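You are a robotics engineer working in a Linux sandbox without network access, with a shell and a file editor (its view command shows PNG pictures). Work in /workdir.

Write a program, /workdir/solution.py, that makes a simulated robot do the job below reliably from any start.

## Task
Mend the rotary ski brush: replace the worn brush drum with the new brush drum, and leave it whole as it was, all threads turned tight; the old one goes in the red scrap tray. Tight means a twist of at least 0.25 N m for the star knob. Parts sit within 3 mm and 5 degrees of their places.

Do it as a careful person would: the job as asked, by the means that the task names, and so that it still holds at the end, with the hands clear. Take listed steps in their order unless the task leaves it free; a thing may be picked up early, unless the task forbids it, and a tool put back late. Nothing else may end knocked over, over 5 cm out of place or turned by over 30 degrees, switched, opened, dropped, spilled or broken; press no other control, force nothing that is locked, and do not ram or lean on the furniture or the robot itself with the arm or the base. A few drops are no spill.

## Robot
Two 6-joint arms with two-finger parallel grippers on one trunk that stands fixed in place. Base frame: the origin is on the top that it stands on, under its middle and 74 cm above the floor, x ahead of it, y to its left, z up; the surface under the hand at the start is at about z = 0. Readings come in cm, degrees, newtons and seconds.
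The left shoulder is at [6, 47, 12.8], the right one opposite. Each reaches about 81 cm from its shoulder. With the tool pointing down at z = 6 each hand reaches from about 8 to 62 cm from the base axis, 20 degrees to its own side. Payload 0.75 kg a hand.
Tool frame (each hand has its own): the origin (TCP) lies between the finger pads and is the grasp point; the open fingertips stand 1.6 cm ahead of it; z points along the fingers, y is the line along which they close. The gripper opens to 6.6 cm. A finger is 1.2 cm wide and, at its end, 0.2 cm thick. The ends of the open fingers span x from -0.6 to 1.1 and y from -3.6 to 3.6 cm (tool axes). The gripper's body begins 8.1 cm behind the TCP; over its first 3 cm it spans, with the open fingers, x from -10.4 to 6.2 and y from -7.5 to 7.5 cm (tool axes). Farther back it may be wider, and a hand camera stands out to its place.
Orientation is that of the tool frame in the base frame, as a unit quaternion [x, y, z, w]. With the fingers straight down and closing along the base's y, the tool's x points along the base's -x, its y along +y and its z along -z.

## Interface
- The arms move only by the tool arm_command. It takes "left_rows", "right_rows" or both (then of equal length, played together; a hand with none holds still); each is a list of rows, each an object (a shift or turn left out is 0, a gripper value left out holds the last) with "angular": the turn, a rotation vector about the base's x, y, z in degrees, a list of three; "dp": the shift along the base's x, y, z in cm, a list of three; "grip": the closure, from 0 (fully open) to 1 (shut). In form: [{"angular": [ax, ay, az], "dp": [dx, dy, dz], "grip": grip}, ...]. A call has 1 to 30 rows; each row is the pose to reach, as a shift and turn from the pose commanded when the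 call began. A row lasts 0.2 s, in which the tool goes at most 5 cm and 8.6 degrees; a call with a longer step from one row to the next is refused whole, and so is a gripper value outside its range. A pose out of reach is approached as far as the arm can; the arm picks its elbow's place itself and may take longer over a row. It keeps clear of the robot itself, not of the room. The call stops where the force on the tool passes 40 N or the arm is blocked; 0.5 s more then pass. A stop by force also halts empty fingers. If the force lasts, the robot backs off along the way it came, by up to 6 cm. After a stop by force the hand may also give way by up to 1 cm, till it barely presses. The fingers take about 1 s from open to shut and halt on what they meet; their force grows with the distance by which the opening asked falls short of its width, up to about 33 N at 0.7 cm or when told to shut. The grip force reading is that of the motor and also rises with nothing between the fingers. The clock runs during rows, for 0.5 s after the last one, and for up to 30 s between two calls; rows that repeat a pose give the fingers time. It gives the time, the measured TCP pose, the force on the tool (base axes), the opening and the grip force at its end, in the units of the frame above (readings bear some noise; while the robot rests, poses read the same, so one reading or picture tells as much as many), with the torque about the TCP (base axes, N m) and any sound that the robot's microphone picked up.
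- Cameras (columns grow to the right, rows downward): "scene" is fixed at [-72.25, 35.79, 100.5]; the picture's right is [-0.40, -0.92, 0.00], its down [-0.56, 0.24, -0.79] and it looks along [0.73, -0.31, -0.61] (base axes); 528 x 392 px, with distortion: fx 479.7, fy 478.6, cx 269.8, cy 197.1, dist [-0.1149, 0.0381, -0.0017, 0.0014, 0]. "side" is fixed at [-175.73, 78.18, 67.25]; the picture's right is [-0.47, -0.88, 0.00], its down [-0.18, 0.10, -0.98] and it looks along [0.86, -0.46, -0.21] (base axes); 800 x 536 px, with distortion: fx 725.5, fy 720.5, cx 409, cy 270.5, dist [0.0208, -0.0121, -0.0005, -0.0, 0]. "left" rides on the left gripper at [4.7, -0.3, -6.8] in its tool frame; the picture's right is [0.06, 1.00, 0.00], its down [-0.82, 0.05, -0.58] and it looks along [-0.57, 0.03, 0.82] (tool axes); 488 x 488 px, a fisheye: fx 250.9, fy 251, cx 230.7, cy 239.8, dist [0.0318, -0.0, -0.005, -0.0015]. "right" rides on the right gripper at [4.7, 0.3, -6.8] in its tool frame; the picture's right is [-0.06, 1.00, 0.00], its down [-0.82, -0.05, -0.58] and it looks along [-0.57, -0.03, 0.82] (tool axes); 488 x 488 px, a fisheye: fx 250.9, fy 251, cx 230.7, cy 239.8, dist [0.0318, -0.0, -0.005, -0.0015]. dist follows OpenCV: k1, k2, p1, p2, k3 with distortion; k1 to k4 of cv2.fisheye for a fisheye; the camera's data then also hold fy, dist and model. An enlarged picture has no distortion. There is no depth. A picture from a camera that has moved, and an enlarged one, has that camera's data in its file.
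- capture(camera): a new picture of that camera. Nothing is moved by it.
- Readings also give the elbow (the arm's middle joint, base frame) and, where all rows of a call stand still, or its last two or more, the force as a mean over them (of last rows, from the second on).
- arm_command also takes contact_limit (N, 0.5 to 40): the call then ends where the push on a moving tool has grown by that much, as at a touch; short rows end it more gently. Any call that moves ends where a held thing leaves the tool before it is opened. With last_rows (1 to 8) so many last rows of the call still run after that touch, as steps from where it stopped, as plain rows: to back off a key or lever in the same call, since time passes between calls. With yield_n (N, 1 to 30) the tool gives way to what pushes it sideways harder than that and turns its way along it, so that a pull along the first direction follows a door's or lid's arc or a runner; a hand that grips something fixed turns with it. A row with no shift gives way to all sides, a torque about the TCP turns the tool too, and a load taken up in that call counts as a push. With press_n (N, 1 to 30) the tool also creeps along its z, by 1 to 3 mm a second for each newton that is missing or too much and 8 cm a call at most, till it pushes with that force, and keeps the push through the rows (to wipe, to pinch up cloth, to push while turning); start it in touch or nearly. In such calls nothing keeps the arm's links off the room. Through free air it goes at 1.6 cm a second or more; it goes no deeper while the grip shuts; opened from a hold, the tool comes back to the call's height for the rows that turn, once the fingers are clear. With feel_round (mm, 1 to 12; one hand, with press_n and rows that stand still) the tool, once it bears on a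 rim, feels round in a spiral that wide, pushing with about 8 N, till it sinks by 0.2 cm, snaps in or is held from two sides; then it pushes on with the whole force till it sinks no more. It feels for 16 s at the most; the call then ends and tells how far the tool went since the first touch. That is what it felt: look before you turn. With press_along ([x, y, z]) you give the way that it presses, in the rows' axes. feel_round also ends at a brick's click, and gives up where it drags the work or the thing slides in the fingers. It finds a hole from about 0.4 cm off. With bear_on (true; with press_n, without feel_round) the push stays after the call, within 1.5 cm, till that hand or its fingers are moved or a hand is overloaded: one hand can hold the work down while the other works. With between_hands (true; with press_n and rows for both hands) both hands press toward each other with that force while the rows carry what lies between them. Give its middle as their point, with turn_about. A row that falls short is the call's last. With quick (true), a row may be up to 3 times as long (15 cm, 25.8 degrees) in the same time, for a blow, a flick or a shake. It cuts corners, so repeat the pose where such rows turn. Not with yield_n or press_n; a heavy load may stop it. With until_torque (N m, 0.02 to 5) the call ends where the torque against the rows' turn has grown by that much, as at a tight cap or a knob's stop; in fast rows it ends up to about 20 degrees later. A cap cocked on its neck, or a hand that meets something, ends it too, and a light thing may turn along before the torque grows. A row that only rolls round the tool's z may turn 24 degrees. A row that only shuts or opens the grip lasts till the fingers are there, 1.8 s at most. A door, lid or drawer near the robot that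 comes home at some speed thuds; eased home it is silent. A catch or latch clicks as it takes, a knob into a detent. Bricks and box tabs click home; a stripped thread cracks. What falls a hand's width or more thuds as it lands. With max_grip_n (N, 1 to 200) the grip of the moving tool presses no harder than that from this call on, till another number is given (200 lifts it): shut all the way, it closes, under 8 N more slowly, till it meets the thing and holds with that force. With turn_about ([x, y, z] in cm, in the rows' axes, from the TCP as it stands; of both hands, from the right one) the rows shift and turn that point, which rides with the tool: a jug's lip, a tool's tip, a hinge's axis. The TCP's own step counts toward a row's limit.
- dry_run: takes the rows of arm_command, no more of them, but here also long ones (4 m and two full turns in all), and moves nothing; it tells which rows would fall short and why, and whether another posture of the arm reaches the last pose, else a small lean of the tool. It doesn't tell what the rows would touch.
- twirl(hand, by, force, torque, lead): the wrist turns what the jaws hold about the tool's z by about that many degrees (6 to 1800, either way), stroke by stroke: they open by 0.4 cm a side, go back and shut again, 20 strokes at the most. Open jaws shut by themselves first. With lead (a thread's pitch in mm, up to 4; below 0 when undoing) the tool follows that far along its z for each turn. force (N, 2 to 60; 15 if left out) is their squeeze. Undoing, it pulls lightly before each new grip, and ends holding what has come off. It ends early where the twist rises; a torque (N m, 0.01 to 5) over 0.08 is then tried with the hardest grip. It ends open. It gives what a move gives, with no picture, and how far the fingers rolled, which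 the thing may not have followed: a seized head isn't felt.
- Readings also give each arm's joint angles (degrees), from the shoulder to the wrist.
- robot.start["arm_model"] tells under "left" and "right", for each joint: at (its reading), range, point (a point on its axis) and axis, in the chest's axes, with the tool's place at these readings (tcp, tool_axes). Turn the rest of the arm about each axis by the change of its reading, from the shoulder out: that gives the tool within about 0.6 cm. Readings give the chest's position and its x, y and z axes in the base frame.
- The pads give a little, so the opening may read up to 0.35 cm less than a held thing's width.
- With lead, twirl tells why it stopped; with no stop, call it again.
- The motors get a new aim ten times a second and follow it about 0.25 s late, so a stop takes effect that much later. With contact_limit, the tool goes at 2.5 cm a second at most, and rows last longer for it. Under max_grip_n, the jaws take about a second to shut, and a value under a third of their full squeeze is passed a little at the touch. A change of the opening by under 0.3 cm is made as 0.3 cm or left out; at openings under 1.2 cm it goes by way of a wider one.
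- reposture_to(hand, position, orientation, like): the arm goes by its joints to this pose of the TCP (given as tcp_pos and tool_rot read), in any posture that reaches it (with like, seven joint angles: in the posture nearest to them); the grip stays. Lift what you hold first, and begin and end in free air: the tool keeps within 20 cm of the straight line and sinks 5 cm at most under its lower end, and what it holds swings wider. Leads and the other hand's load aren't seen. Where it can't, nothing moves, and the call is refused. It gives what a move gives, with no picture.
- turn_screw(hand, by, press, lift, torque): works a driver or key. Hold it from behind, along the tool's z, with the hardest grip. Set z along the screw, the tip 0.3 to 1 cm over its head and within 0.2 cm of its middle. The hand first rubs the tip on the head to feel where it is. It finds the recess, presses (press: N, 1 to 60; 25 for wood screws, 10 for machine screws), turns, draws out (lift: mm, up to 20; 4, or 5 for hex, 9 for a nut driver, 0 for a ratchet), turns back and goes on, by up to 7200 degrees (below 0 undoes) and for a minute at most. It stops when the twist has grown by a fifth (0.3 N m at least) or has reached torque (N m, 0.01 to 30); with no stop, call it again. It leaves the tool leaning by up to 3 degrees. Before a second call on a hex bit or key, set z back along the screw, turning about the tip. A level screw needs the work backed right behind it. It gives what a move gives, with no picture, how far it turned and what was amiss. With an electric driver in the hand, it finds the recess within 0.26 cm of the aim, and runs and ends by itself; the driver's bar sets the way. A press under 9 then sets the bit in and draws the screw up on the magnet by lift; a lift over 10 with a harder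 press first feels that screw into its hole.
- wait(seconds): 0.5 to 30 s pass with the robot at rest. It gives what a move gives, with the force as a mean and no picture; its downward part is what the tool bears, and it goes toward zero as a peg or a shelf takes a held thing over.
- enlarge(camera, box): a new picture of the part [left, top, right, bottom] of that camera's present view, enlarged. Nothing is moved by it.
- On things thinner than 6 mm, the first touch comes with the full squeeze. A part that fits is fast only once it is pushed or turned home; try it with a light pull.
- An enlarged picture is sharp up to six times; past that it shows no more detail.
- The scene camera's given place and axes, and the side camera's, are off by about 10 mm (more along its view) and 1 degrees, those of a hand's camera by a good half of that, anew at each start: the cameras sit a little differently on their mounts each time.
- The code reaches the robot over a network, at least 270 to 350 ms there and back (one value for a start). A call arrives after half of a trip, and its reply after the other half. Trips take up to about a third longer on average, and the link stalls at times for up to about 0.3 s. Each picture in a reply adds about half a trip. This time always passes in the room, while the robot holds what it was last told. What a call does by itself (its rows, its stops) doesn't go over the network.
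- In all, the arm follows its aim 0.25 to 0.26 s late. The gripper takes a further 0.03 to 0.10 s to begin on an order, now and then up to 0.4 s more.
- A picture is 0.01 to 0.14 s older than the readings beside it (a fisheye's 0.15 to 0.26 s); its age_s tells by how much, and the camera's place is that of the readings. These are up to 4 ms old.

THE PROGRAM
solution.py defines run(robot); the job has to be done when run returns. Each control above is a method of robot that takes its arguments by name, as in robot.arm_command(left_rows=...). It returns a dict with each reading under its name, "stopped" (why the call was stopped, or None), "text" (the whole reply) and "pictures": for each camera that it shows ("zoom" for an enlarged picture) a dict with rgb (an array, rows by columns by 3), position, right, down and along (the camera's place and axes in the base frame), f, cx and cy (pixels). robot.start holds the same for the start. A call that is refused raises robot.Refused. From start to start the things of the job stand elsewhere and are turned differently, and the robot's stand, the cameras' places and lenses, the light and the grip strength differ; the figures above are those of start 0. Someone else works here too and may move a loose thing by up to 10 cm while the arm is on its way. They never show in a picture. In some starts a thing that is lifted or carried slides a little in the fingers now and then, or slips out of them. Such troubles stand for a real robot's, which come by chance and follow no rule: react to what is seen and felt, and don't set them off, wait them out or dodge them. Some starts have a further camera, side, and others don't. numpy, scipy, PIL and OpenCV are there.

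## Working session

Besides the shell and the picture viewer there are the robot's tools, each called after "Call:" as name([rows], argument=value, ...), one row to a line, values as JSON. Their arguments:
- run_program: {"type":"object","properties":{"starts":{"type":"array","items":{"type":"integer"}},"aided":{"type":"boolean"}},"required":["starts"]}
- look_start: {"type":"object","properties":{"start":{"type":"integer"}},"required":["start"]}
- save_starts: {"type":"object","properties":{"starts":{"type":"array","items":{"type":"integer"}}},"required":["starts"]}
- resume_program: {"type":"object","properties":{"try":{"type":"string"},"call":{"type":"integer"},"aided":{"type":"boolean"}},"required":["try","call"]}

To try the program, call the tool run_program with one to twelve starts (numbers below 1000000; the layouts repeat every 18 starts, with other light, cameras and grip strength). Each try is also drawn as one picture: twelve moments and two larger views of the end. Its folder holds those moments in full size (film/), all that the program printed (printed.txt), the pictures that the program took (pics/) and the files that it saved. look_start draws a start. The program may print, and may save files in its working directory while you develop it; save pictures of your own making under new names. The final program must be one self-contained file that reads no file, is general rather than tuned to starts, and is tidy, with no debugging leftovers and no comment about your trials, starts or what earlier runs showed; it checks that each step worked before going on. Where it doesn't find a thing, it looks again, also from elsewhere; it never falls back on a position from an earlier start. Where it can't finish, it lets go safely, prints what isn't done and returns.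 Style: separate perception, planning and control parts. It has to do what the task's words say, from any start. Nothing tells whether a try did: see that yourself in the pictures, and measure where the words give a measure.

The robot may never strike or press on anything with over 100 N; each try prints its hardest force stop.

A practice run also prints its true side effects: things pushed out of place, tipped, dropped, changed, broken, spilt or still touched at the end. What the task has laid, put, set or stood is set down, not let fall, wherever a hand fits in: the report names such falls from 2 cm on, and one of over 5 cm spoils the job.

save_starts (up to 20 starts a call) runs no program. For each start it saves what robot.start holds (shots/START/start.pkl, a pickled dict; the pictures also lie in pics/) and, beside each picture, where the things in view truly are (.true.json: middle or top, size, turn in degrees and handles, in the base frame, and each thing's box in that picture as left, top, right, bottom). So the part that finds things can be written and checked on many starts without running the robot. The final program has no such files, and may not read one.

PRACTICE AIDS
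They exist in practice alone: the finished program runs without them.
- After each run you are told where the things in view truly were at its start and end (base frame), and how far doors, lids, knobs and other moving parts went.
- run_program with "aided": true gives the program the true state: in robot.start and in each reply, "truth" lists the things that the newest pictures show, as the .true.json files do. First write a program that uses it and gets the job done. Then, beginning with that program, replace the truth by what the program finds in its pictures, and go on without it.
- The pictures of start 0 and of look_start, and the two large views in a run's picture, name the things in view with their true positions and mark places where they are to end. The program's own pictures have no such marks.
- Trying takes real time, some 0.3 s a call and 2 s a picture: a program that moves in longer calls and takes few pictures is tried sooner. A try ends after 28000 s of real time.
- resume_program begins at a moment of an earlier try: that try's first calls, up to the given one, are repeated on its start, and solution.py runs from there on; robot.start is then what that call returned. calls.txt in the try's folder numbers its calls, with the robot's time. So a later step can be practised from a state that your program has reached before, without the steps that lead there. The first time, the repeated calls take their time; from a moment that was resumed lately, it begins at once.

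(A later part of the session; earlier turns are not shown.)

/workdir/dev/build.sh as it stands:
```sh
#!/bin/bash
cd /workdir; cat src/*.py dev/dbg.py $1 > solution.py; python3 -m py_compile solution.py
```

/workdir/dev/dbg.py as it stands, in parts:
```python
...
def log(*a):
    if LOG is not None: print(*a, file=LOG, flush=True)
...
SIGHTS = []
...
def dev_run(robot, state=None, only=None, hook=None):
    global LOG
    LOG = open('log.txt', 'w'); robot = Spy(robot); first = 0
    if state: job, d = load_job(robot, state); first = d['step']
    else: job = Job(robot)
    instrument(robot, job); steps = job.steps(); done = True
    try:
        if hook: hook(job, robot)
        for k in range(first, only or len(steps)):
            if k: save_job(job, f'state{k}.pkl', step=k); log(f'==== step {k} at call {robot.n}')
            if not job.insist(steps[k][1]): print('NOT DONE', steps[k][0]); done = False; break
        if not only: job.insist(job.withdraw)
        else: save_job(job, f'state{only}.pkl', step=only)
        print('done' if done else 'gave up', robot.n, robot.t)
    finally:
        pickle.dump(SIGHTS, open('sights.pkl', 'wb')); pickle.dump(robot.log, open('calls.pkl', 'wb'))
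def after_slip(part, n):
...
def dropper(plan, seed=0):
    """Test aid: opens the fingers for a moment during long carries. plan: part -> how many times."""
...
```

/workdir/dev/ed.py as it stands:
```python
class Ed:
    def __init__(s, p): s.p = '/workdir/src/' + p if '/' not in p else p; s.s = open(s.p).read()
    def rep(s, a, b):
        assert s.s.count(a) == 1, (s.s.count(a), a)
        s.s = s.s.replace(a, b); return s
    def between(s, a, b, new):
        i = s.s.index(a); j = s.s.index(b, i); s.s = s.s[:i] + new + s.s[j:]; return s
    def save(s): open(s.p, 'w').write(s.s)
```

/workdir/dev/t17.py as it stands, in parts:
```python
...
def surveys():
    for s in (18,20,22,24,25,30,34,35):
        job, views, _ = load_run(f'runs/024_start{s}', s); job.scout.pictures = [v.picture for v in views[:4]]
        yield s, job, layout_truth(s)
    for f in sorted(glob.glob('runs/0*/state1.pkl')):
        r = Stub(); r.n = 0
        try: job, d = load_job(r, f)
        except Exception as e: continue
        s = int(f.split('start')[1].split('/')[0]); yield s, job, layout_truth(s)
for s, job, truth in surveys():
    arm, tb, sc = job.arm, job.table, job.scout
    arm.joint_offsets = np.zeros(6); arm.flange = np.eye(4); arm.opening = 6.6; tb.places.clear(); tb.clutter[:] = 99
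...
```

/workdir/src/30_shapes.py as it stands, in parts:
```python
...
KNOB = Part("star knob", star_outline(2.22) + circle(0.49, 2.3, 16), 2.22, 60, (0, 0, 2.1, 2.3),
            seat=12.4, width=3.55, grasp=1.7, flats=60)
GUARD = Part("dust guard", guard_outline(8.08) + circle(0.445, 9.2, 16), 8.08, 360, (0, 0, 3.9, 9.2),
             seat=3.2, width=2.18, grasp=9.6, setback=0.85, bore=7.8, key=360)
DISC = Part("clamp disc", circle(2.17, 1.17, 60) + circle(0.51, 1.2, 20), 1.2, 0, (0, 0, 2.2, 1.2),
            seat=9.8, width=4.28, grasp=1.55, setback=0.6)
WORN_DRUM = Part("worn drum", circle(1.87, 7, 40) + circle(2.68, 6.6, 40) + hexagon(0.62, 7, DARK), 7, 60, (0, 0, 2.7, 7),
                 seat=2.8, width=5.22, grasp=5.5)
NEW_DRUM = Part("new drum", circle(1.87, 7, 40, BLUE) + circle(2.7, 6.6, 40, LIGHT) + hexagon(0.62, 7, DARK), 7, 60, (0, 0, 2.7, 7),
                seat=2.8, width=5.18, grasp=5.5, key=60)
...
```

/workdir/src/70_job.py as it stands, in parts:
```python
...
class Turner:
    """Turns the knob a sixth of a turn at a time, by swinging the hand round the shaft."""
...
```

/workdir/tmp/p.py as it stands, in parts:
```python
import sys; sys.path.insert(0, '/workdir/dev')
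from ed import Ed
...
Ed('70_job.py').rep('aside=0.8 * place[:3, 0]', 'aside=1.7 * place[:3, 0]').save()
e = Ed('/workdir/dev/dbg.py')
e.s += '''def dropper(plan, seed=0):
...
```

Call:
run_program(starts=[108,110,111,112,109,116,117,118], aided=true)

```text
start 108: the program crashed; ended at 60 s after 30 calls; force stops 0; side effects: none; picture: runs/035_start108/film.png
truly, at the start (base frame, cm): new brush drum middle [12.2, 0.0, 3.5], turned -148.0 degrees; clamp disc middle [3.5, -16.3, 10.4], turned -45.0 degrees; dust guard middle [4.4, -15.4, 7.8], turned -45.0 degrees; star knob middle [3.5, -16.3, 13.5], turned -45.0 degrees; worn brush drum middle [3.5, -16.3, 6.3], turned -45.0 degrees; scrap top [31.1, -26.8, 0.4], turned 177.0 degrees; red scrap tray middle [31.1, -26.8, 1.5], turned 177.0 degrees; leaflet middle [45.2, -7.3, 13.3], turned -51.0 degrees
truly, at the end (base frame, cm): new brush drum middle [12.2, 0.0, 3.5], turned -148.0 degrees; clamp disc middle [3.5, -16.3, 10.4], turned -45.0 degrees; dust guard middle [4.4, -15.4, 7.8], turned -45.0 degrees; star knob middle [3.5, -16.3, 13.5], turned -45.0 degrees; worn brush drum middle [3.5, -16.3, 6.3], turned -45.0 degrees; scrap top [31.1, -26.8, 0.4], turned 177.0 degrees; red scrap tray middle [31.1, -26.8, 1.5], turned 177.0 degrees; leaflet middle [45.2, -7.3, 13.3], turned -51.0 degrees; brush stand middle [3.5, -16.3, 6.6], turned -45.0 degrees
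Traceback (most recent call last):
  File "solution.py", line 1872, in run
    dev_run(robot, hook=hook, only=9)
    ~~~~~~~^^^^^^^^^^^^^^^^^^^^^^^^^^
  File "solution.py", line 1843, in dev_run
    if k: save_job(job, f'state{k}.pkl', step=k); log(f'==== step {k} at call {robot.n}')
          ~~~~~~~~^^^^^^^^^^^^^^^^^^^^^^^^^^^^^^
  File "solution.py", line 1792, in save_job
    pickle.dump(dict({k: plain(getattr(job, k)) for k in ('arm', 'table', 'scout', 'turner')}, start=job.robot.start, n=job.robot.n, truth=job.robot.truth, **kw), open(name, 'wb'))
    ~~~~~~~~~~~^^^^^^^^^^^^^^^^^^^^^^^^^^^^^^^^^^^^^^^^^^^^^^^^^^^^^^^^^^^^^^^^^^^^^^^^^^^^^^^^^^^^^^^^^^^^^^^^^^^^^^^^^^^^^^^^^^^^^^^^^^^^^^^^^^^^^^^^^^^^^^^^^^^^^^^^^^^^^^^^^^^^^
AttributeError: Can't get local object 'run.<locals>.hook.<locals>.<lambda>'

start 110: the program crashed; ended at 67 s after 32 calls; force stops 0; side effects: none; picture: runs/035_start110/film.png
truly, at the start (base frame, cm): new brush drum middle [49.7, -30.4, 3.5], turned 180.0 degrees; clamp disc middle [10.6, -16.3, 10.4], turned -45.0 degrees; dust guard middle [11.5, -15.4, 7.8], turned -45.0 degrees; star knob middle [10.6, -16.3, 13.5], turned -45.0 degrees; worn brush drum middle [10.6, -16.3, 6.3], turned -45.0 degrees; scrap top [34.3, -25.2, 0.4], turned 67.0 degrees; red scrap tray middle [34.3, -25.2, 1.5], turned 67.0 degrees
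truly, at the end (base frame, cm): new brush drum middle [49.7, -30.4, 3.5], turned 180.0 degrees; clamp disc middle [10.6, -16.3, 10.4], turned -45.0 degrees; dust guard middle [11.5, -15.4, 7.8], turned -45.0 degrees; star knob middle [10.6, -16.3, 13.5], turned -45.0 degrees; worn brush drum middle [10.6, -16.3, 6.3], turned -45.0 degrees; scrap top [34.3, -25.2, 0.4], turned 67.0 degrees; red scrap tray middle [34.3, -25.2, 1.5], turned 67.0 degrees; leaflet middle [56.9, -8.5, 13.3], turned -54.0 degrees; brush stand middle [10.6, -16.3, 6.6], turned -45.0 degrees
Traceback (most recent call last):
  File "solution.py", line 1872, in run
    dev_run(robot, hook=hook, only=9)
    ~~~~~~~^^^^^^^^^^^^^^^^^^^^^^^^^^
  File "solution.py", line 1843, in dev_run
    if k: save_job(job, f'state{k}.pkl', step=k); log(f'==== step {k} at call {robot.n}')
          ~~~~~~~~^^^^^^^^^^^^^^^^^^^^^^^^^^^^^^
  File "solution.py", line 1792, in save_job
    pickle.dump(dict({k: plain(getattr(job, k)) for k in ('arm', 'table', 'scout', 'turner')}, start=job.robot.start, n=job.robot.n, truth=job.robot.truth, **kw), open(name, 'wb'))
    ~~~~~~~~~~~^^^^^^^^^^^^^^^^^^^^^^^^^^^^^^^^^^^^^^^^^^^^^^^^^^^^^^^^^^^^^^^^^^^^^^^^^^^^^^^^^^^^^^^^^^^^^^^^^^^^^^^^^^^^^^^^^^^^^^^^^^^^^^^^^^^^^^^^^^^^^^^^^^^^^^^^^^^^^^^^^^^^^
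AttributeError: Can't get local object 'run.<locals>.hook.<locals>.<lambda>'

start 111: the program crashed; ended at 65 s after 32 calls; force stops 0; side effects: none; picture: runs/035_start111/film.png
truly, at the start (base frame, cm): new brush drum middle [16.2, -36.3, 3.5], turned 112.0 degrees; clamp disc middle [3.5, -16.3, 10.4], turned -45.0 degrees; dust guard middle [4.4, -15.4, 7.8], turned -45.0 degrees; star knob middle [3.5, -16.3, 13.5], turned -45.0 degrees; worn brush drum middle [3.5, -16.3, 6.3], turned -45.0 degrees; scrap top [24.4, -24.6, 0.4], turned 66.0 degrees; red scrap tray middle [24.4, -24.6, 1.5], turned 66.0 degrees
truly, at the end (base frame, cm): new brush drum middle [16.2, -36.3, 3.5], turned 112.0 degrees; clamp disc middle [3.5, -16.3, 10.4], turned -45.0 degrees; dust guard middle [4.4, -15.4, 7.8], turned -45.0 degrees; star knob middle [3.5, -16.3, 13.5], turned -45.0 degrees; worn brush drum middle [3.5, -16.3, 6.3], turned -45.0 degrees; scrap top [24.4, -24.6, 0.4], turned 66.0 degrees; red scrap tray middle [24.4, -24.6, 1.5], turned 66.0 degrees; leaflet middle [41.3, -4.0, 13.3], turned -38.0 degrees; brush stand middle [3.5, -16.3, 6.6], turned -45.0 degrees
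Traceback (most recent call last):
  File "solution.py", line 1872, in run
    dev_run(robot, hook=hook, only=9)
    ~~~~~~~^^^^^^^^^^^^^^^^^^^^^^^^^^
  File "solution.py", line 1843, in dev_run
    if k: save_job(job, f'state{k}.pkl', step=k); log(f'==== step {k} at call {robot.n}')
          ~~~~~~~~^^^^^^^^^^^^^^^^^^^^^^^^^^^^^^
  File "solution.py", line 1792, in save_job
    pickle.dump(dict({k: plain(getattr(job, k)) for k in ('arm', 'table', 'scout', 'turner')}, start=job.robot.start, n=job.robot.n, truth=job.robot.truth, **kw), open(name, 'wb'))
    ~~~~~~~~~~~^^^^^^^^^^^^^^^^^^^^^^^^^^^^^^^^^^^^^^^^^^^^^^^^^^^^^^^^^^^^^^^^^^^^^^^^^^^^^^^^^^^^^^^^^^^^^^^^^^^^^^^^^^^^^^^^^^^^^^^^^^^^^^^^^^^^^^^^^^^^^^^^^^^^^^^^^^^^^^^^^^^^^
AttributeError: Can't get local object 'run.<locals>.hook.<locals>.<lambda>'

start 112: the program crashed; ended at 71 s after 35 calls; force stops 0; side effects: none; picture: runs/035_start112/film.png
truly, at the start (base frame, cm): new brush drum middle [17.5, -20.1, 3.5], turned 9.0 degrees; clamp disc middle [3.5, -16.3, 10.4], turned -45.0 degrees; dust guard middle [4.4, -15.4, 7.8], turned -45.0 degrees; star knob middle [3.5, -16.3, 13.5], turned -45.0 degrees; worn brush drum middle [3.5, -16.3, 6.3], turned -45.0 degrees; scrap top [52.3, -27.9, 0.4], turned 60.0 degrees; red scrap tray middle [52.3, -27.9, 1.5], turned 60.0 degrees; leaflet middle [32.8, 7.0, 13.3], turned -36.0 degrees
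truly, at the end (base frame, cm): new brush drum middle [17.5, -20.1, 3.5], turned 9.0 degrees; clamp disc middle [3.5, -16.3, 10.4], turned -45.0 degrees; dust guard middle [4.4, -15.4, 7.8], turned -45.0 degrees; star knob middle [3.5, -16.3, 13.5], turned -45.0 degrees; worn brush drum middle [3.5, -16.3, 6.3], turned -45.0 degrees; scrap top [52.3, -27.9, 0.4], turned 60.0 degrees; red scrap tray middle [52.3, -27.9, 1.5], turned 60.0 degrees; leaflet middle [32.8, 7.0, 13.3], turned -36.0 degrees
Traceback (most recent call last):
  File "solution.py", line 1872, in run
    dev_run(robot, hook=hook, only=9)
    ~~~~~~~^^^^^^^^^^^^^^^^^^^^^^^^^^
  File "solution.py", line 1843, in dev_run
    if k: save_job(job, f'state{k}.pkl', step=k); log(f'==== step {k} at call {robot.n}')
          ~~~~~~~~^^^^^^^^^^^^^^^^^^^^^^^^^^^^^^
  File "solution.py", line 1792, in save_job
    pickle.dump(dict({k: plain(getattr(job, k)) for k in ('arm', 'table', 'scout', 'turner')}, start=job.robot.start, n=job.robot.n, truth=job.robot.truth, **kw), open(name, 'wb'))
    ~~~~~~~~~~~^^^^^^^^^^^^^^^^^^^^^^^^^^^^^^^^^^^^^^^^^^^^^^^^^^^^^^^^^^^^^^^^^^^^^^^^^^^^^^^^^^^^^^^^^^^^^^^^^^^^^^^^^^^^^^^^^^^^^^^^^^^^^^^^^^^^^^^^^^^^^^^^^^^^^^^^^^^^^^^^^^^^^
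AttributeError: Can't get local object 'run.<locals>.hook.<locals>.<lambda>'

start 109: the program crashed; ended at 68 s after 32 calls; force stops 0; side effects: none; picture: runs/035_start109/film.png
truly, at the start (base frame, cm): new brush drum middle [32.2, -25.2, 3.5], turned 38.0 degrees; clamp disc middle [7.1, -12.7, 10.4], turned -45.0 degrees; dust guard middle [7.9, -11.9, 7.8], turned -45.0 degrees; star knob middle [7.1, -12.7, 13.5], turned -45.0 degrees; worn brush drum middle [7.1, -12.7, 6.3], turned -45.0 degrees; scrap top [19.6, -33.8, 0.4], turned -115.0 degrees; red scrap tray middle [19.6, -33.8, 1.5], turned -115.0 degrees
truly, at the end (base frame, cm): new brush drum middle [32.2, -25.2, 3.5], turned 38.0 degrees; clamp disc middle [7.1, -12.7, 10.4], turned -45.0 degrees; dust guard middle [7.9, -11.9, 7.8], turned -45.0 degrees; star knob middle [7.1, -12.7, 13.5], turned -45.0 degrees; worn brush drum middle [7.1, -12.7, 6.3], turned -45.0 degrees; scrap top [19.6, -33.8, 0.4], turned -115.0 degrees; red scrap tray middle [19.6, -33.8, 1.5], turned -115.0 degrees; brush stand middle [7.1, -12.7, 6.6], turned -45.0 degrees
Traceback (most recent call last):
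  File "solution.py", line 1872, in run
    dev_run(robot, hook=hook, only=9)
    ~~~~~~~^^^^^^^^^^^^^^^^^^^^^^^^^^
  File "solution.py", line 1843, in dev_run
    if k: save_job(job, f'state{k}.pkl', step=k); log(f'==== step {k} at call {robot.n}')
          ~~~~~~~~^^^^^^^^^^^^^^^^^^^^^^^^^^^^^^
  File "solution.py", line 1792, in save_job
    pickle.dump(dict({k: plain(getattr(job, k)) for k in ('arm', 'table', 'scout', 'turner')}, start=job.robot.start, n=job.robot.n, truth=job.robot.truth, **kw), open(name, 'wb'))
    ~~~~~~~~~~~^^^^^^^^^^^^^^^^^^^^^^^^^^^^^^^^^^^^^^^^^^^^^^^^^^^^^^^^^^^^^^^^^^^^^^^^^^^^^^^^^^^^^^^^^^^^^^^^^^^^^^^^^^^^^^^^^^^^^^^^^^^^^^^^^^^^^^^^^^^^^^^^^^^^^^^^^^^^^^^^^^^^^
AttributeError: Can't get local object 'run.<locals>.hook.<locals>.<lambda>'

start 116: the program crashed; ended at 62 s after 32 calls; force stops 0; side effects: none; picture: runs/035_start116/film.png
truly, at the start (base frame, cm): new brush drum middle [15.8, -29.5, 3.5], turned -105.0 degrees; clamp disc middle [10.6, -16.3, 10.4], turned -45.0 degrees; dust guard middle [11.5, -15.4, 7.8], turned -45.0 degrees; star knob middle [10.6, -16.3, 13.5], turned -45.0 degrees; worn brush drum middle [10.6, -16.3, 6.3], turned -45.0 degrees; scrap top [37.4, -26.5, 0.4], turned -165.0 degrees; red scrap tray middle [37.4, -26.5, 1.5], turned -165.0 degrees; brush stand middle [10.6, -16.3, 6.6], turned -45.0 degrees
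truly, at the end (base frame, cm): new brush drum middle [15.8, -29.5, 3.5], turned -105.0 degrees; clamp disc middle [10.6, -16.3, 10.4], turned -45.0 degrees; dust guard middle [11.5, -15.4, 7.8], turned -45.0 degrees; star knob middle [10.6, -16.3, 13.5], turned -45.0 degrees; worn brush drum middle [10.6, -16.3, 6.3], turned -45.0 degrees; scrap top [37.4, -26.5, 0.4], turned -165.0 degrees; red scrap tray middle [37.4, -26.5, 1.5], turned -165.0 degrees; leaflet middle [52.2, -4.5, 13.3], turned -40.0 degrees; brush stand middle [10.6, -16.3, 6.6], turned -45.0 degrees
Traceback (most recent call last):
  File "solution.py", line 1872, in run
    dev_run(robot, hook=hook, only=9)
    ~~~~~~~^^^^^^^^^^^^^^^^^^^^^^^^^^
  File "solution.py", line 1843, in dev_run
    if k: save_job(job, f'state{k}.pkl', step=k); log(f'==== step {k} at call {robot.n}')
          ~~~~~~~~^^^^^^^^^^^^^^^^^^^^^^^^^^^^^^
  File "solution.py", line 1792, in save_job
    pickle.dump(dict({k: plain(getattr(job, k)) for k in ('arm', 'table', 'scout', 'turner')}, start=job.robot.start, n=job.robot.n, truth=job.robot.truth, **kw), open(name, 'wb'))
    ~~~~~~~~~~~^^^^^^^^^^^^^^^^^^^^^^^^^^^^^^^^^^^^^^^^^^^^^^^^^^^^^^^^^^^^^^^^^^^^^^^^^^^^^^^^^^^^^^^^^^^^^^^^^^^^^^^^^^^^^^^^^^^^^^^^^^^^^^^^^^^^^^^^^^^^^^^^^^^^^^^^^^^^^^^^^^^^^
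AttributeError: Can't get local object 'run.<locals>.hook.<locals>.<lambda>'

start 117: the program crashed; ended at 67 s after 32 calls; force stops 0; side effects: none; picture: runs/035_start117/film.png
truly, at the start (base frame, cm): new brush drum middle [46.7, -31.5, 3.5], turned 107.0 degrees; clamp disc middle [10.6, -16.3, 10.4], turned -45.0 degrees; dust guard middle [11.5, -15.4, 7.8], turned -45.0 degrees; star knob middle [10.6, -16.3, 13.5], turned -45.0 degrees; worn brush drum middle [10.6, -16.3, 6.3], turned -45.0 degrees; scrap top [33.0, -19.4, 0.4], turned 17.0 degrees; red scrap tray middle [33.0, -19.4, 1.5], turned 17.0 degrees; brush stand middle [10.6, -16.3, 6.6], turned -45.0 degrees
truly, at the end (base frame, cm): new brush drum middle [46.7, -31.5, 3.5], turned 107.0 degrees; clamp disc middle [10.6, -16.3, 10.4], turned -45.0 degrees; dust guard middle [11.5, -15.4, 7.8], turned -45.0 degrees; star knob middle [10.6, -16.3, 13.5], turned -45.0 degrees; worn brush drum middle [10.6, -16.3, 6.3], turned -45.0 degrees; scrap top [33.0, -19.4, 0.4], turned 17.0 degrees; red scrap tray middle [33.0, -19.4, 1.5], turned 17.0 degrees; leaflet middle [48.8, 1.5, 13.3], turned -39.0 degrees; brush stand middle [10.6, -16.3, 6.6], turned -45.0 degrees
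Traceback (most recent call last):
  File "solution.py", line 1872, in run
    dev_run(robot, hook=hook, only=9)
    ~~~~~~~^^^^^^^^^^^^^^^^^^^^^^^^^^
  File "solution.py", line 1843, in dev_run
    if k: save_job(job, f'state{k}.pkl', step=k); log(f'==== step {k} at call {robot.n}')
          ~~~~~~~~^^^^^^^^^^^^^^^^^^^^^^^^^^^^^^
  File "solution.py", line 1792, in save_job
    pickle.dump(dict({k: plain(getattr(job, k)) for k in ('arm', 'table', 'scout', 'turner')}, start=job.robot.start, n=job.robot.n, truth=job.robot.truth, **kw), open(name, 'wb'))
    ~~~~~~~~~~~^^^^^^^^^^^^^^^^^^^^^^^^^^^^^^^^^^^^^^^^^^^^^^^^^^^^^^^^^^^^^^^^^^^^^^^^^^^^^^^^^^^^^^^^^^^^^^^^^^^^^^^^^^^^^^^^^^^^^^^^^^^^^^^^^^^^^^^^^^^^^^^^^^^^^^^^^^^^^^^^^^^^^
AttributeError: Can't get local object 'run.<locals>.hook.<locals>.<lambda>'

start 118: the program crashed; ended at 66 s after 32 calls; force stops 0; side effects: none; picture: runs/035_start118/film.png
truly, at the start (base frame, cm): new brush drum middle [54.5, -29.6, 3.5], turned 87.0 degrees; clamp disc middle [10.6, -16.3, 10.4], turned -45.0 degrees; dust guard middle [11.5, -15.4, 7.8], turned -45.0 degrees; star knob middle [10.6, -16.3, 13.5], turned -45.0 degrees; worn brush drum middle [10.6, -16.3, 6.3], turned -45.0 degrees; scrap top [29.5, -37.0, 0.4], turned -179.0 degrees; red scrap tray middle [29.5, -37.0, 1.5], turned -179.0 degrees; brush stand middle [10.6, -16.3, 6.6], turned -45.0 degrees
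truly, at the end (base frame, cm): new brush drum middle [54.5, -29.6, 3.5], turned 87.0 degrees; clamp disc middle [10.6, -16.3, 10.4], turned -45.0 degrees; dust guard middle [11.5, -15.4, 7.8], turned -45.0 degrees; star knob middle [10.6, -16.3, 13.5], turned -45.0 degrees; worn brush drum middle [10.6, -16.3, 6.3], turned -45.0 degrees; scrap top [29.5, -37.0, 0.4], turned -179.0 degrees; red scrap tray middle [29.5, -37.0, 1.5], turned -179.0 degrees; brush stand middle [10.6, -16.3, 6.6], turned -45.0 degrees
Traceback (most recent call last):
  File "solution.py", line 1872, in run
    dev_run(robot, hook=hook, only=9)
    ~~~~~~~^^^^^^^^^^^^^^^^^^^^^^^^^^
  File "solution.py", line 1843, in dev_run
    if k: save_job(job, f'state{k}.pkl', step=k); log(f'==== step {k} at call {robot.n}')
          ~~~~~~~~^^^^^^^^^^^^^^^^^^^^^^^^^^^^^^
  File "solution.py", line 1792, in save_job
    pickle.dump(dict({k: plain(getattr(job, k)) for k in ('arm', 'table', 'scout', 'turner')}, start=job.robot.start, n=job.robot.n, truth=job.robot.truth, **kw), open(name, 'wb'))
    ~~~~~~~~~~~^^^^^^^^^^^^^^^^^^^^^^^^^^^^^^^^^^^^^^^^^^^^^^^^^^^^^^^^^^^^^^^^^^^^^^^^^^^^^^^^^^^^^^^^^^^^^^^^^^^^^^^^^^^^^^^^^^^^^^^^^^^^^^^^^^^^^^^^^^^^^^^^^^^^^^^^^^^^^^^^^^^^^
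AttributeError: Can't get local object 'run.<locals>.hook.<locals>.<lambda>'
```

```bash
cd /workdir; python3 - <<'EOF'
import sys; sys.path.insert(0, '/workdir/dev')
from ed import Ed
Ed('/workdir/dev/dbg.py').rep("    finally:\n        pickle.dump(SIGHTS", "    except Exception as e:\n        log('!!!! MISHAP CRASH', traceback.format_exc()); print('CRASH', repr(e)[:100])\n    finally:\n        pickle.dump(SIGHTS").save()
EOF
cat > dev/main_d.py <<'EOF'
def run(robot):
    Turner.tighten = lambda self: setattr(self, 'undone', 0)
    dev_run(robot, hook=dropper({GUARD: 2, DISC: 1, WORN_DRUM: 1, NEW_DRUM: 1, KNOB: 2}), only=9)
EOF
dev/build.sh dev/main_d.py; rm -rf runs/035_*; df -h /workdir | tail -1
```

```text
/dev/vda        252G  4.7G   77G   6% /
```

Call:
run_program(starts=[108,110,111,112,109,116,117,118], aided=true)

```text
start 108: the program ran to its end; ended at 1863 s after 1018 calls; force stops 0; side effects: none; picture: runs/036_start108/film.png
truly, at the start (base frame, cm): new brush drum middle [12.2, 0.0, 3.5], turned -148.0 degrees; clamp disc middle [3.5, -16.3, 10.4], turned -45.0 degrees; dust guard middle [4.4, -15.4, 7.8], turned -45.0 degrees; star knob middle [3.5, -16.3, 13.5], turned -45.0 degrees; worn brush drum middle [3.5, -16.3, 6.3], turned -45.0 degrees; scrap top [31.1, -26.8, 0.4], turned 177.0 degrees; red scrap tray middle [31.1, -26.8, 1.5], turned 177.0 degrees; leaflet middle [45.2, -7.3, 13.3], turned -51.0 degrees
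truly, at the end (base frame, cm): new brush drum middle [3.5, -16.3, 6.3], turned -104.0 degrees; clamp disc middle [3.5, -16.2, 10.4], turned -36.0 degrees; dust guard middle [4.4, -15.4, 7.8], turned -48.0 degrees; star knob middle [10.0, -22.9, 1.8], turned -137.0 degrees; worn brush drum middle [32.3, -26.1, 3.9], turned -85.0 degrees; scrap top [32.2, -25.9, 0.4], turned 179.0 degrees; brush stand middle [3.5, -16.3, 6.6], turned -45.0 degrees; leaflet middle [45.2, -7.3, 13.3], turned -51.0 degrees; red scrap tray middle [32.2, -25.9, 1.5], turned 179.0 degrees
Trouble: the dust guard slipped out of the fingers
Trouble: the clamp disc slipped out of the fingers
Trouble: the worn drum slipped out of the fingers
Trouble: the new drum slipped out of the fingers
Trouble: the dust guard slipped out of the fingers
Trouble: the fingers met something over the dust guard
Trouble: the fingers met something over the dust guard
Trouble: the dust guard sits too crookedly in the fingers
Trouble: the star knob slipped out of the fingers
Trouble: the star knob is not to be seen
Trouble: there is no clear way for the hand
Trouble: the star knob is not to be seen
Trouble: there is no clear way for the hand
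Trouble: the star knob is not to be seen
Trouble: the star knob is not to be seen
Trouble: the star knob is not to be seen
NOT DONE tighten the star knob
gave up 1018 1862.7

start 110: the program ran to its end; ended at 1836 s after 858 calls; force stops 0; side effects: none; picture: runs/036_start110/film.png
truly, at the start (base frame, cm): new brush drum middle [49.7, -30.4, 3.5], turned 180.0 degrees; clamp disc middle [10.6, -16.3, 10.4], turned -45.0 degrees; dust guard middle [11.5, -15.4, 7.8], turned -45.0 degrees; star knob middle [10.6, -16.3, 13.5], turned -45.0 degrees; worn brush drum middle [10.6, -16.3, 6.3], turned -45.0 degrees; scrap top [34.3, -25.2, 0.4], turned 67.0 degrees; red scrap tray middle [34.3, -25.2, 1.5], turned 67.0 degrees
truly, at the end (base frame, cm): new brush drum middle [33.1, -20.4, 4.3], turned -130.0 degrees; clamp disc middle [19.2, -5.7, 0.6], turned -47.0 degrees; dust guard middle [42.5, -50.7, 4.6], turned -65.0 degrees; star knob middle [37.6, -42.1, 1.2], turned 167.0 degrees; worn brush drum middle [35.2, -27.1, 3.9], turned -102.0 degrees; scrap top [34.3, -25.2, 0.4], turned 67.0 degrees; leaflet middle [56.9, -8.5, 13.3], turned -54.0 degrees; red scrap tray middle [34.3, -25.2, 1.5], turned 67.0 degrees; brush stand middle [10.6, -16.3, 6.6], turned -45.0 degrees
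Trouble: the dust guard slipped out of the fingers
Trouble: the fingers met something over the dust guard
Trouble: the fingers met something over the dust guard
Trouble: the clamp disc slipped out of the fingers
Trouble: the worn drum slipped out of the fingers
Trouble: the new drum slipped out of the fingers
Trouble: the new drum is not to be seen
Trouble: the fallen new drum is not to be seen
Trouble: the new drum is not to be seen
Trouble: there is no clear way for the hand
Trouble: there is no clear way for the hand
Trouble: there is no clear way for the hand
Trouble: the new drum is not to be seen
NOT DONE fit the new drum
gave up 858 1835.0

start 111: the program ran to its end; ended at 921 s after 456 calls; force stops 0; side effects: sb worn was dropped, not set down; picture: runs/036_start111/film.png
truly, at the start (base frame, cm): new brush drum middle [16.2, -36.3, 3.5], turned 112.0 degrees; clamp disc middle [3.5, -16.3, 10.4], turned -45.0 degrees; dust guard middle [4.4, -15.4, 7.8], turned -45.0 degrees; star knob middle [3.5, -16.3, 13.5], turned -45.0 degrees; worn brush drum middle [3.5, -16.3, 6.3], turned -45.0 degrees; scrap top [24.4, -24.6, 0.4], turned 66.0 degrees; red scrap tray middle [24.4, -24.6, 1.5], turned 66.0 degrees
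truly, at the end (base frame, cm): new brush drum middle [16.2, -36.3, 3.5], turned 112.0 degrees; clamp disc middle [47.8, -32.4, 0.6], turned -101.0 degrees; dust guard middle [36.9, -53.8, 4.6], turned 155.0 degrees; star knob middle [37.6, -38.3, 1.2], turned -130.0 degrees; worn brush drum middle [17.0, -10.9, 2.7], turned -42.0 degrees; scrap top [24.4, -24.6, 0.4], turned 66.0 degrees
Trouble: the dust guard slipped out of the fingers
Trouble: the dust guard slipped out of the fingers
Trouble: the worn drum slipped out of the fingers
Trouble: the worn drum is not to be seen
Trouble: the arm was stopped on its way
Trouble: the arm was stopped on its way
Trouble: the arm was stopped on its way
Trouble: the arm was stopped on its way
Trouble: the arm was stopped on its way
Trouble: the arm was stopped on its way
NOT DONE put the worn drum in the scrap tray
gave up 456 921.0

start 112: the program ran to its end; ended at 1805 s after 827 calls; force stops 0; side effects: sb worn on the floor; sb worn was dropped, not set down; picture: runs/036_start112/film.png
truly, at the start (base frame, cm): new brush drum middle [17.5, -20.1, 3.5], turned 9.0 degrees; clamp disc middle [3.5, -16.3, 10.4], turned -45.0 degrees; dust guard middle [4.4, -15.4, 7.8], turned -45.0 degrees; star knob middle [3.5, -16.3, 13.5], turned -45.0 degrees; worn brush drum middle [3.5, -16.3, 6.3], turned -45.0 degrees; scrap top [52.3, -27.9, 0.4], turned 60.0 degrees; red scrap tray middle [52.3, -27.9, 1.5], turned 60.0 degrees; leaflet middle [32.8, 7.0, 13.3], turned -36.0 degrees
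truly, at the end (base frame, cm): new brush drum middle [17.5, -20.1, 3.5], turned 9.0 degrees; clamp disc middle [3.1, -28.1, 0.6], turned -2.0 degrees; dust guard middle [36.8, -46.2, 4.6], turned -130.0 degrees; star knob middle [33.7, -33.4, 1.2], turned -122.0 degrees; worn brush drum middle [33.2, 28.6, -71.3], turned -152.0 degrees; scrap top [52.3, -27.9, 0.4], turned 60.0 degrees; red scrap tray middle [52.3, -27.9, 1.5], turned 60.0 degrees; leaflet middle [32.8, 7.0, 13.3], turned -36.0 degrees
Trouble: the clamp disc slipped out of the fingers
Trouble: the worn drum slipped out of the fingers
Trouble: the worn drum is not to be seen
Trouble: the worn drum is not to be seen
Trouble: the arm was stopped on its way
Trouble: the worn drum is not to be seen
Trouble: the worn drum is not to be seen
Trouble: the worn drum is not to be seen
Trouble: the worn drum is not to be seen
NOT DONE put the worn drum in the scrap tray
gave up 827 1804.5

start 109: the program ran to its end; ended at 530 s after 233 calls; force stops 0; side effects: none; picture: runs/036_start109/film.png
truly, at the start (base frame, cm): new brush drum middle [32.2, -25.2, 3.5], turned 38.0 degrees; clamp disc middle [7.1, -12.7, 10.4], turned -45.0 degrees; dust guard middle [7.9, -11.9, 7.8], turned -45.0 degrees; star knob middle [7.1, -12.7, 13.5], turned -45.0 degrees; worn brush drum middle [7.1, -12.7, 6.3], turned -45.0 degrees; scrap top [19.6, -33.8, 0.4], turned -115.0 degrees; red scrap tray middle [19.6, -33.8, 1.5], turned -115.0 degrees
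truly, at the end (base frame, cm): new brush drum middle [32.2, -25.2, 3.5], turned 38.0 degrees; clamp disc middle [7.0, -12.7, 10.4], turned -45.0 degrees; dust guard middle [48.9, -40.4, 2.6], turned -102.0 degrees; star knob middle [37.3, -38.1, 1.2], turned -130.0 degrees; worn brush drum middle [7.0, -12.7, 6.3], turned -45.0 degrees; scrap top [19.6, -33.8, 0.4], turned -115.0 degrees; leaflet middle [40.2, 1.2, 13.3], turned -66.0 degrees; red scrap tray middle [19.6, -33.8, 1.5], turned -115.0 degrees
Trouble: the dust guard slipped out of the fingers
Trouble: the dust guard slipped out of the fingers
Trouble: the fingers missed the dust guard
Trouble: there is no clear way for the hand
Trouble: there is no clear way for the hand
Trouble: there is no clear way for the hand
Trouble: there is no clear way for the hand
Trouble: there is no clear way for the hand
NOT DONE take off the dust guard
gave up 233 529.1

start 116: the program ran to its end; ended at 704 s after 393 calls; force stops 0; side effects: none; picture: runs/036_start116/film.png
truly, at the start (base frame, cm): new brush drum middle [15.8, -29.5, 3.5], turned -105.0 degrees; clamp disc middle [10.6, -16.3, 10.4], turned -45.0 degrees; dust guard middle [11.5, -15.4, 7.8], turned -45.0 degrees; star knob middle [10.6, -16.3, 13.5], turned -45.0 degrees; worn brush drum middle [10.6, -16.3, 6.3], turned -45.0 degrees; scrap top [37.4, -26.5, 0.4], turned -165.0 degrees; red scrap tray middle [37.4, -26.5, 1.5], turned -165.0 degrees; brush stand middle [10.6, -16.3, 6.6], turned -45.0 degrees
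truly, at the end (base frame, cm): new brush drum middle [21.5, -22.4, 2.7], turned -105.0 degrees; clamp disc middle [25.6, -36.0, 0.6], turned -116.0 degrees; dust guard middle [40.4, -54.6, 4.6], turned -133.0 degrees; star knob middle [39.3, -44.4, 1.2], turned -118.0 degrees; worn brush drum middle [37.7, -26.5, 3.9], turned 91.0 degrees; scrap top [37.4, -26.4, 0.4], turned -165.0 degrees; brush stand middle [10.6, -16.2, 6.6], turned -45.0 degrees; red scrap tray middle [37.4, -26.4, 1.5], turned -165.0 degrees; leaflet middle [52.2, -4.5, 13.3], turned -40.0 degrees
Trouble: the clamp disc slipped out of the fingers
Trouble: the worn drum slipped out of the fingers
Trouble: the new drum slipped out of the fingers
Trouble: the hand has no room to pick up the fallen new drum
Trouble: the hand has no room to pick up the fallen new drum
Trouble: the hand has no room to pick up the fallen new drum
Trouble: the hand has no room to pick up the fallen new drum
Trouble: the hand has no room to pick up the fallen new drum
Trouble: the hand has no room to pick up the fallen new drum
Trouble: the hand has no room to pick up the fallen new drum
NOT DONE fit the new drum
gave up 393 702.3

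start 117: the program ran to its end; ended at 1057 s after 550 calls; force stops 0; side effects: none; picture: runs/036_start117/film.png
truly, at the start (base frame, cm): new brush drum middle [46.7, -31.5, 3.5], turned 107.0 degrees; clamp disc middle [10.6, -16.3, 10.4], turned -45.0 degrees; dust guard middle [11.5, -15.4, 7.8], turned -45.0 degrees; star knob middle [10.6, -16.3, 13.5], turned -45.0 degrees; worn brush drum middle [10.6, -16.3, 6.3], turned -45.0 degrees; scrap top [33.0, -19.4, 0.4], turned 17.0 degrees; red scrap tray middle [33.0, -19.4, 1.5], turned 17.0 degrees; brush stand middle [10.6, -16.3, 6.6], turned -45.0 degrees
truly, at the end (base frame, cm): new brush drum middle [35.1, -69.9, 3.5], turned 126.0 degrees; clamp disc middle [17.1, -29.5, 0.6], turned -63.0 degrees; dust guard middle [35.1, -51.2, 4.6], turned -164.0 degrees; star knob middle [37.3, -37.6, 1.2], turned 169.0 degrees; worn brush drum middle [33.1, -19.5, 3.9], turned -110.0 degrees; scrap top [33.0, -19.4, 0.4], turned 17.0 degrees; brush stand middle [10.6, -16.3, 6.6], turned -45.0 degrees; red scrap tray middle [33.0, -19.4, 1.5], turned 17.0 degrees; leaflet middle [48.8, 1.5, 13.3], turned -39.0 degrees
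Trouble: the dust guard slipped out of the fingers
Trouble: the arm was stopped on its way
Trouble: the arm was stopped on its way
Trouble: the arm was stopped on its way
Trouble: the arm was stopped on its way
Trouble: the clamp disc slipped out of the fingers
Trouble: the worn drum slipped out of the fingers
Trouble: the worn drum is not to be seen
Trouble: the new drum slipped out of the fingers
Trouble: the hand has no room to pick up the new drum
Trouble: the hand has no room to pick up the new drum
Trouble: the hand has no room to pick up the new drum
Trouble: the hand has no room to pick up the new drum
Trouble: the hand has no room to pick up the new drum
Trouble: the hand has no room to pick up the new drum
Trouble: the hand has no room to pick up the new drum
NOT DONE fit the new drum
gave up 550 1056.6

start 118: the program ran to its end; ended at 947 s after 564 calls; force stops 0; side effects: none; picture: runs/036_start118/film.png
truly, at the start (base frame, cm): new brush drum middle [54.5, -29.6, 3.5], turned 87.0 degrees; clamp disc middle [10.6, -16.3, 10.4], turned -45.0 degrees; dust guard middle [11.5, -15.4, 7.8], turned -45.0 degrees; star knob middle [10.6, -16.3, 13.5], turned -45.0 degrees; worn brush drum middle [10.6, -16.3, 6.3], turned -45.0 degrees; scrap top [29.5, -37.0, 0.4], turned -179.0 degrees; red scrap tray middle [29.5, -37.0, 1.5], turned -179.0 degrees; brush stand middle [10.6, -16.3, 6.6], turned -45.0 degrees
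truly, at the end (base frame, cm): new brush drum middle [10.6, -16.2, 6.3], turned -165.0 degrees; clamp disc middle [10.5, -16.3, 10.4], turned -50.0 degrees; dust guard middle [11.5, -15.5, 7.8], turned -45.0 degrees; star knob middle [10.6, -16.3, 14.3], turned -96.0 degrees; worn brush drum middle [29.6, -37.1, 3.9], turned 129.0 degrees; scrap top [29.5, -37.0, 0.4], turned -179.0 degrees; brush stand middle [10.6, -16.3, 6.6], turned -45.0 degrees; red scrap tray middle [29.5, -37.0, 1.5], turned -179.0 degrees
Trouble: the dust guard slipped out of the fingers
Trouble: the clamp disc slipped out of the fingers
Trouble: the worn drum slipped out of the fingers
Trouble: the new drum slipped out of the fingers
Trouble: the dust guard slipped out of the fingers
done 564 946.1
```

```bash
cd /workdir; for r in runs/036_*; do echo "== $r"; grep -E "TEST DROP|MISHAP|>>" $r/log.txt | grep -vE "slipped out|thud" | sed -E 's/ err\[.*//; s/!!!! //; s/ +/ /g' | cut -c1-170 | awk '{k=$0; sub(/^MISHAP [0-9]+ [0-9.]+ /,"",k); sub(/ p\[.*/,"",k); if (k!=p) print; p=k}' | head -16; done
```

```text
== runs/036_start108
TEST DROP 163 row 14 dust guard [29.8, -40.7, 2.4] y-149.0 t84 f-0.8
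TEST DROP 220 row 18 clamp disc [37.6, -53.1, 0.6] y-137.0 t0 f0.0
TEST DROP 252 row 1 worn drum [3.6, -16.3, 6.3] y-47.0 t0 f2.8
TEST DROP 307 row 2 new drum [12.6, -1.0, 3.5] y-145.0 t0 f0.0
TEST DROP 411 row 3 dust guard [27.1, -39.7, 2.4] y-163.0 t84 f-0.8
MISHAP 435 755.4 the fingers met something over the dust guard p[ 25.44 -34.65 3.54] az-74
MISHAP 494 846.6 the dust guard sits too crookedly in the fingers p[ 5.15 -16.53 24.66] az15
TEST DROP 565 row 4 star knob [10.0, -22.9, 1.8] y-137.0 t90 f0.0
MISHAP 590 990.5 the hand has no room to look p[ 14.55 -25.64 22.06] az-19
MISHAP 636 1107.2 the star knob is not to be seen p[ 40.71 -61.25 21.93] az-180
MISHAP 662 1151.8 the hand has no room to look p[ 6.65 4.96 21.48] az-19
MISHAP 694 1223.3 there is no clear way for the hand p[ 8.46 9.71 21.24] az-39
MISHAP 715 1259.8 the hand has no room to look p[ 14.97 -25.11 22.11] az-20
MISHAP 757 1350.8 the star knob is not to be seen p[ 9.22 3.4 29.34] az-20
MISHAP 772 1375.5 the hand has no room to look p[ 37.91 -52.83 21.91] az-100
MISHAP 820 1474.1 there is no clear way for the hand p[ 23.87 -36.03 32.39] az-60
== runs/036_start109
TEST DROP 164 row 1 dust guard [7.9, -11.8, 7.8] y-44.0 t0 f3.2
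TEST DROP 190 row 12 dust guard [51.3, -36.1, 2.6] y-61.0 t90 f-1.1
MISHAP 200 461.0 the hand has no room to look p[ 39.02 -45.46 29.97] az-80
MISHAP 218 511.1 the fingers missed the dust guard p[ 54.42 -33.72 3.7 ] az30
MISHAP 221 516.7 there is no clear way for the hand p[ 54.77 -33.59 18.32] az30
== runs/036_start110
TEST DROP 158 row 11 dust guard [46.7, -38.7, 2.6] y-44.0 t90 f-1.1
MISHAP 181 434.6 the fingers met something over the dust guard p[ 50.37 -35.27 6.86] az-134
TEST DROP 239 row 9 clamp disc [19.2, -5.7, 0.6] y-47.0 t0 f0.0
TEST DROP 271 row 1 worn drum [10.6, -16.2, 6.3] y-41.0 t0 f2.8
TEST DROP 328 row 15 new drum [33.1, -20.4, 4.3] y-130.0 t62 f-0.7
MISHAP 341 690.5 the hand has no room to look p[ 36.4 -23.96 22.05] az-40
MISHAP 407 834.2 the new drum is not to be seen p[ 43.66 -18.89 21.57] az-120
MISHAP 469 961.1 the hand has no room to look p[ 34.22 -20.01 21.96] az-40
MISHAP 496 1024.1 the fallen new drum is not to be seen p[ 43.23 -18.57 21.63] az-120
MISHAP 554 1150.0 the hand has no room to look p[ 41.47 -20.52 21.63] az-121
MISHAP 581 1216.3 the new drum is not to be seen p[ 11.25 -17.36 22.4 ] az-0
MISHAP 639 1336.0 the hand has no room to look p[22. -7.06 31.59] az-40
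MISHAP 667 1396.3 there is no clear way for the hand p[ 7.64 5.87 21.15] az-0
MISHAP 774 1630.7 the hand has no room to look p[22.28 -7.21 31.48] az-40
MISHAP 778 1639.5 there is no clear way for the hand p[ 40.04 -82.81 29.39] az-160
MISHAP 831 1769.9 the hand has no room to look p[22.01 -7.05 31.54] az-40
== runs/036_start111
TEST DROP 165 row 19 dust guard [30.8, -46.3, 2.4] y171.0 t84 f-0.8
 >> 194 ['stopped in row 5 (right hand): the held thing left the tool; the commanded pose is now the measured one']
TEST DROP 277 row 3 worn drum [17.0, -10.9, 2.7] y-42.0 t90 f-1.0
MISHAP 298 600.8 the hand has no room to look p[ 37.95 -40.18 32.27] az-90
MISHAP 361 746.1 the worn drum is not to be seen p[ 5.16 -10.93 22.67] az-21
MISHAP 384 785.4 the hand has no room to look p[ 11.04 -19.27 22.07] az-0
 >> 430 ['right hand out of reach, approached as far as the arm can: row 11 (row 11: joint 5 at its end (1 is at the shoulder); short by 1.3 cm and 2.0 degrees)']
MISHAP 431 892.1 the arm was stopped on its way p[ 24.82 -64.18 25.74] az-21
 >> 435 ['right hand out of reach, approached as far as the arm can: row 2 (row 2: joint 5 at its end (1 is at the shoulder); short by 1.0 cm and 0.0 degrees)']
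MISHAP 436 897.9 the arm was stopped on its way p[ 24.78 -64.24 25.79] az-21
 >> 440 ['right hand out of reach, approached as far as the arm can: row 2 (row 2: joint 5 at its end (1 is at the shoulder); short by 0.9 cm and 0.0 degrees)']
MISHAP 441 903.7 the arm was stopped on its way p[ 24.72 -64.35 25.8 ] az-21
 >> 445 ['right hand out of reach, approached as far as the arm can: row 2 (row 2: joint 5 at its end (1 is at the shoulder); short by 0.9 cm and 0.0 degrees)']
MISHAP 446 909.4 the arm was stopped on its way p[ 24.55 -64.56 25.88] az-22
 >> 450 ['right hand out of reach, approached as far as the arm can: row 2 (row 2: joint 5 at its end (1 is at the shoulder); short by 0.9 cm and 0.0 degrees)']
MISHAP 451 915.1 the arm was stopped on its way p[ 24.49 -64.63 25.91] az-21
== runs/036_start112
TEST DROP 190 row 1 clamp disc [3.1, -28.1, 0.6] y-2.0 t180 f0.0
MISHAP 203 423.6 the hand has no room to look p[ 15.62 -15.13 30.16] az-20
TEST DROP 240 row 2 worn drum [30.8, 27.3, -71.3] y-152.0 t90 f-74.4
MISHAP 259 509.3 the hand has no room to look p[ 21.33 -21.23 21.92] az-20
MISHAP 331 677.5 the worn drum is not to be seen p[ 4.44 -11.75 22.33] az-40
MISHAP 347 702.9 the hand has no room to look p[ 8.5 -25.72 22.47] az0
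MISHAP 429 877.6 the worn drum is not to be seen p[ 49.35 -16.92 29.26] az-100
 >> 443 ['right hand out of reach, approached as far as the arm can: row 19 (row 19: joint 5 at its end (1 is at the shoulder); short by 3.0 cm and 4.0 degrees)']
MISHAP 444 911.5 the arm was stopped on its way p[ -2.31 -37.31 32.09] az-7
MISHAP 473 967.7 the hand has no room to look p[ 6.49 -9.89 21.75] az-20
MISHAP 545 1127.4 the worn drum is not to be seen p[ 4.62 -11.53 22.18] az-40
MISHAP 571 1174.7 the hand has no room to look p[ 13.68 -31.34 22.07] az-20
MISHAP 637 1351.0 the worn drum is not to be seen p[ 6.46 -0.18 21.82] az-20
MISHAP 754 1623.3 the hand has no room to look p[ 32.95 -12.01 21.83] az-119
MISHAP 827 1804.5 the worn drum is not to be seen p[ 46.68 -20.14 22.03] az-100
== runs/036_start116
TEST DROP 188 row 11 clamp disc [25.6, -36.0, 0.6] y-116.0 t0 f0.0
TEST DROP 220 row 10 worn drum [33.8, -40.8, 2.7] y118.0 t90 f-0.9
MISHAP 236 502.1 the hand has no room to look p[ -2.02 -43.42 22.31] az20
TEST DROP 312 row 5 new drum [21.5, -22.4, 2.7] y-105.0 t90 f-1.1
MISHAP 333 641.6 the hand has no room to pick up the fallen new drum p[ 20.75 -22.28 11.71] az-20
== runs/036_start117
TEST DROP 164 row 12 dust guard [30.2, -40.7, 2.4] y-118.0 t84 f-0.8
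 >> 189 ["right hand out of reach, approached as far as the arm can: row 1 (row 1: the arm would meet the robot's body; short by 0.6 cm and 0.0 degrees)"]
MISHAP 190 435.9 the arm was stopped on its way p[ 24.61 -37.84 3.12] az-28
 >> 204 ["right hand out of reach, approached as far as the arm can: row 1 (row 1: the arm would meet the robot's body; short by 0.6 cm and 0.0 degrees)"]
MISHAP 205 462.1 the arm was stopped on its way p[ 24.65 -37.95 3.15] az-28
 >> 219 ["right hand out of reach, approached as far as the arm can: row 1 (row 1: the arm would meet the robot's body; short by 0.6 cm and 0.0 degrees)"]
MISHAP 220 488.0 the arm was stopped on its way p[ 24.72 -37.93 3.04] az-28
 >> 234 ["right hand out of reach, approached as far as the arm can: row 1 (row 1: the arm would meet the robot's body; short by 0.5 cm and 0.0 degrees)"]
MISHAP 235 514.1 the arm was stopped on its way p[ 24.76 -37.89 3.02] az-28
TEST DROP 281 row 8 clamp disc [17.1, -29.5, 0.6] y-63.0 t0 f0.0
TEST DROP 313 row 3 worn drum [17.8, -16.8, 5.3] y-54.0 t0 f1.8
MISHAP 337 671.9 the hand has no room to look p[ 23.55 -33.9 22.35] az-40
MISHAP 402 828.5 the worn drum is not to be seen p[ 56.86 -54.62 21.54] az-180
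TEST DROP 472 row 6 new drum [40.5, -33.3, 2.7] y-96.0 t90 f-0.8
MISHAP 520 1020.8 the hand has no room to pick up the new drum p[ 32.17 -72.68 30.11] az-140
== runs/036_start118
TEST DROP 166 row 7 dust guard [19.2, -26.6, 2.6] y38.0 t90 f-1.1
MISHAP 179 392.8 the hand has no room to look p[ 33.99 -38.4 22.03] az-60
TEST DROP 265 row 3 clamp disc [17.4, -18.3, 2.4] y-60.0 t0 f1.8
TEST DROP 300 row 1 worn drum [19.4, -36.8, 3.5] y166.0 t0 f0.0
TEST DROP 360 row 8 new drum [38.5, -24.0, 3.5] y135.0 t0 f0.0
TEST DROP 459 row 5 dust guard [41.3, -30.7, 2.4] y174.0 t84 f-0.8
```

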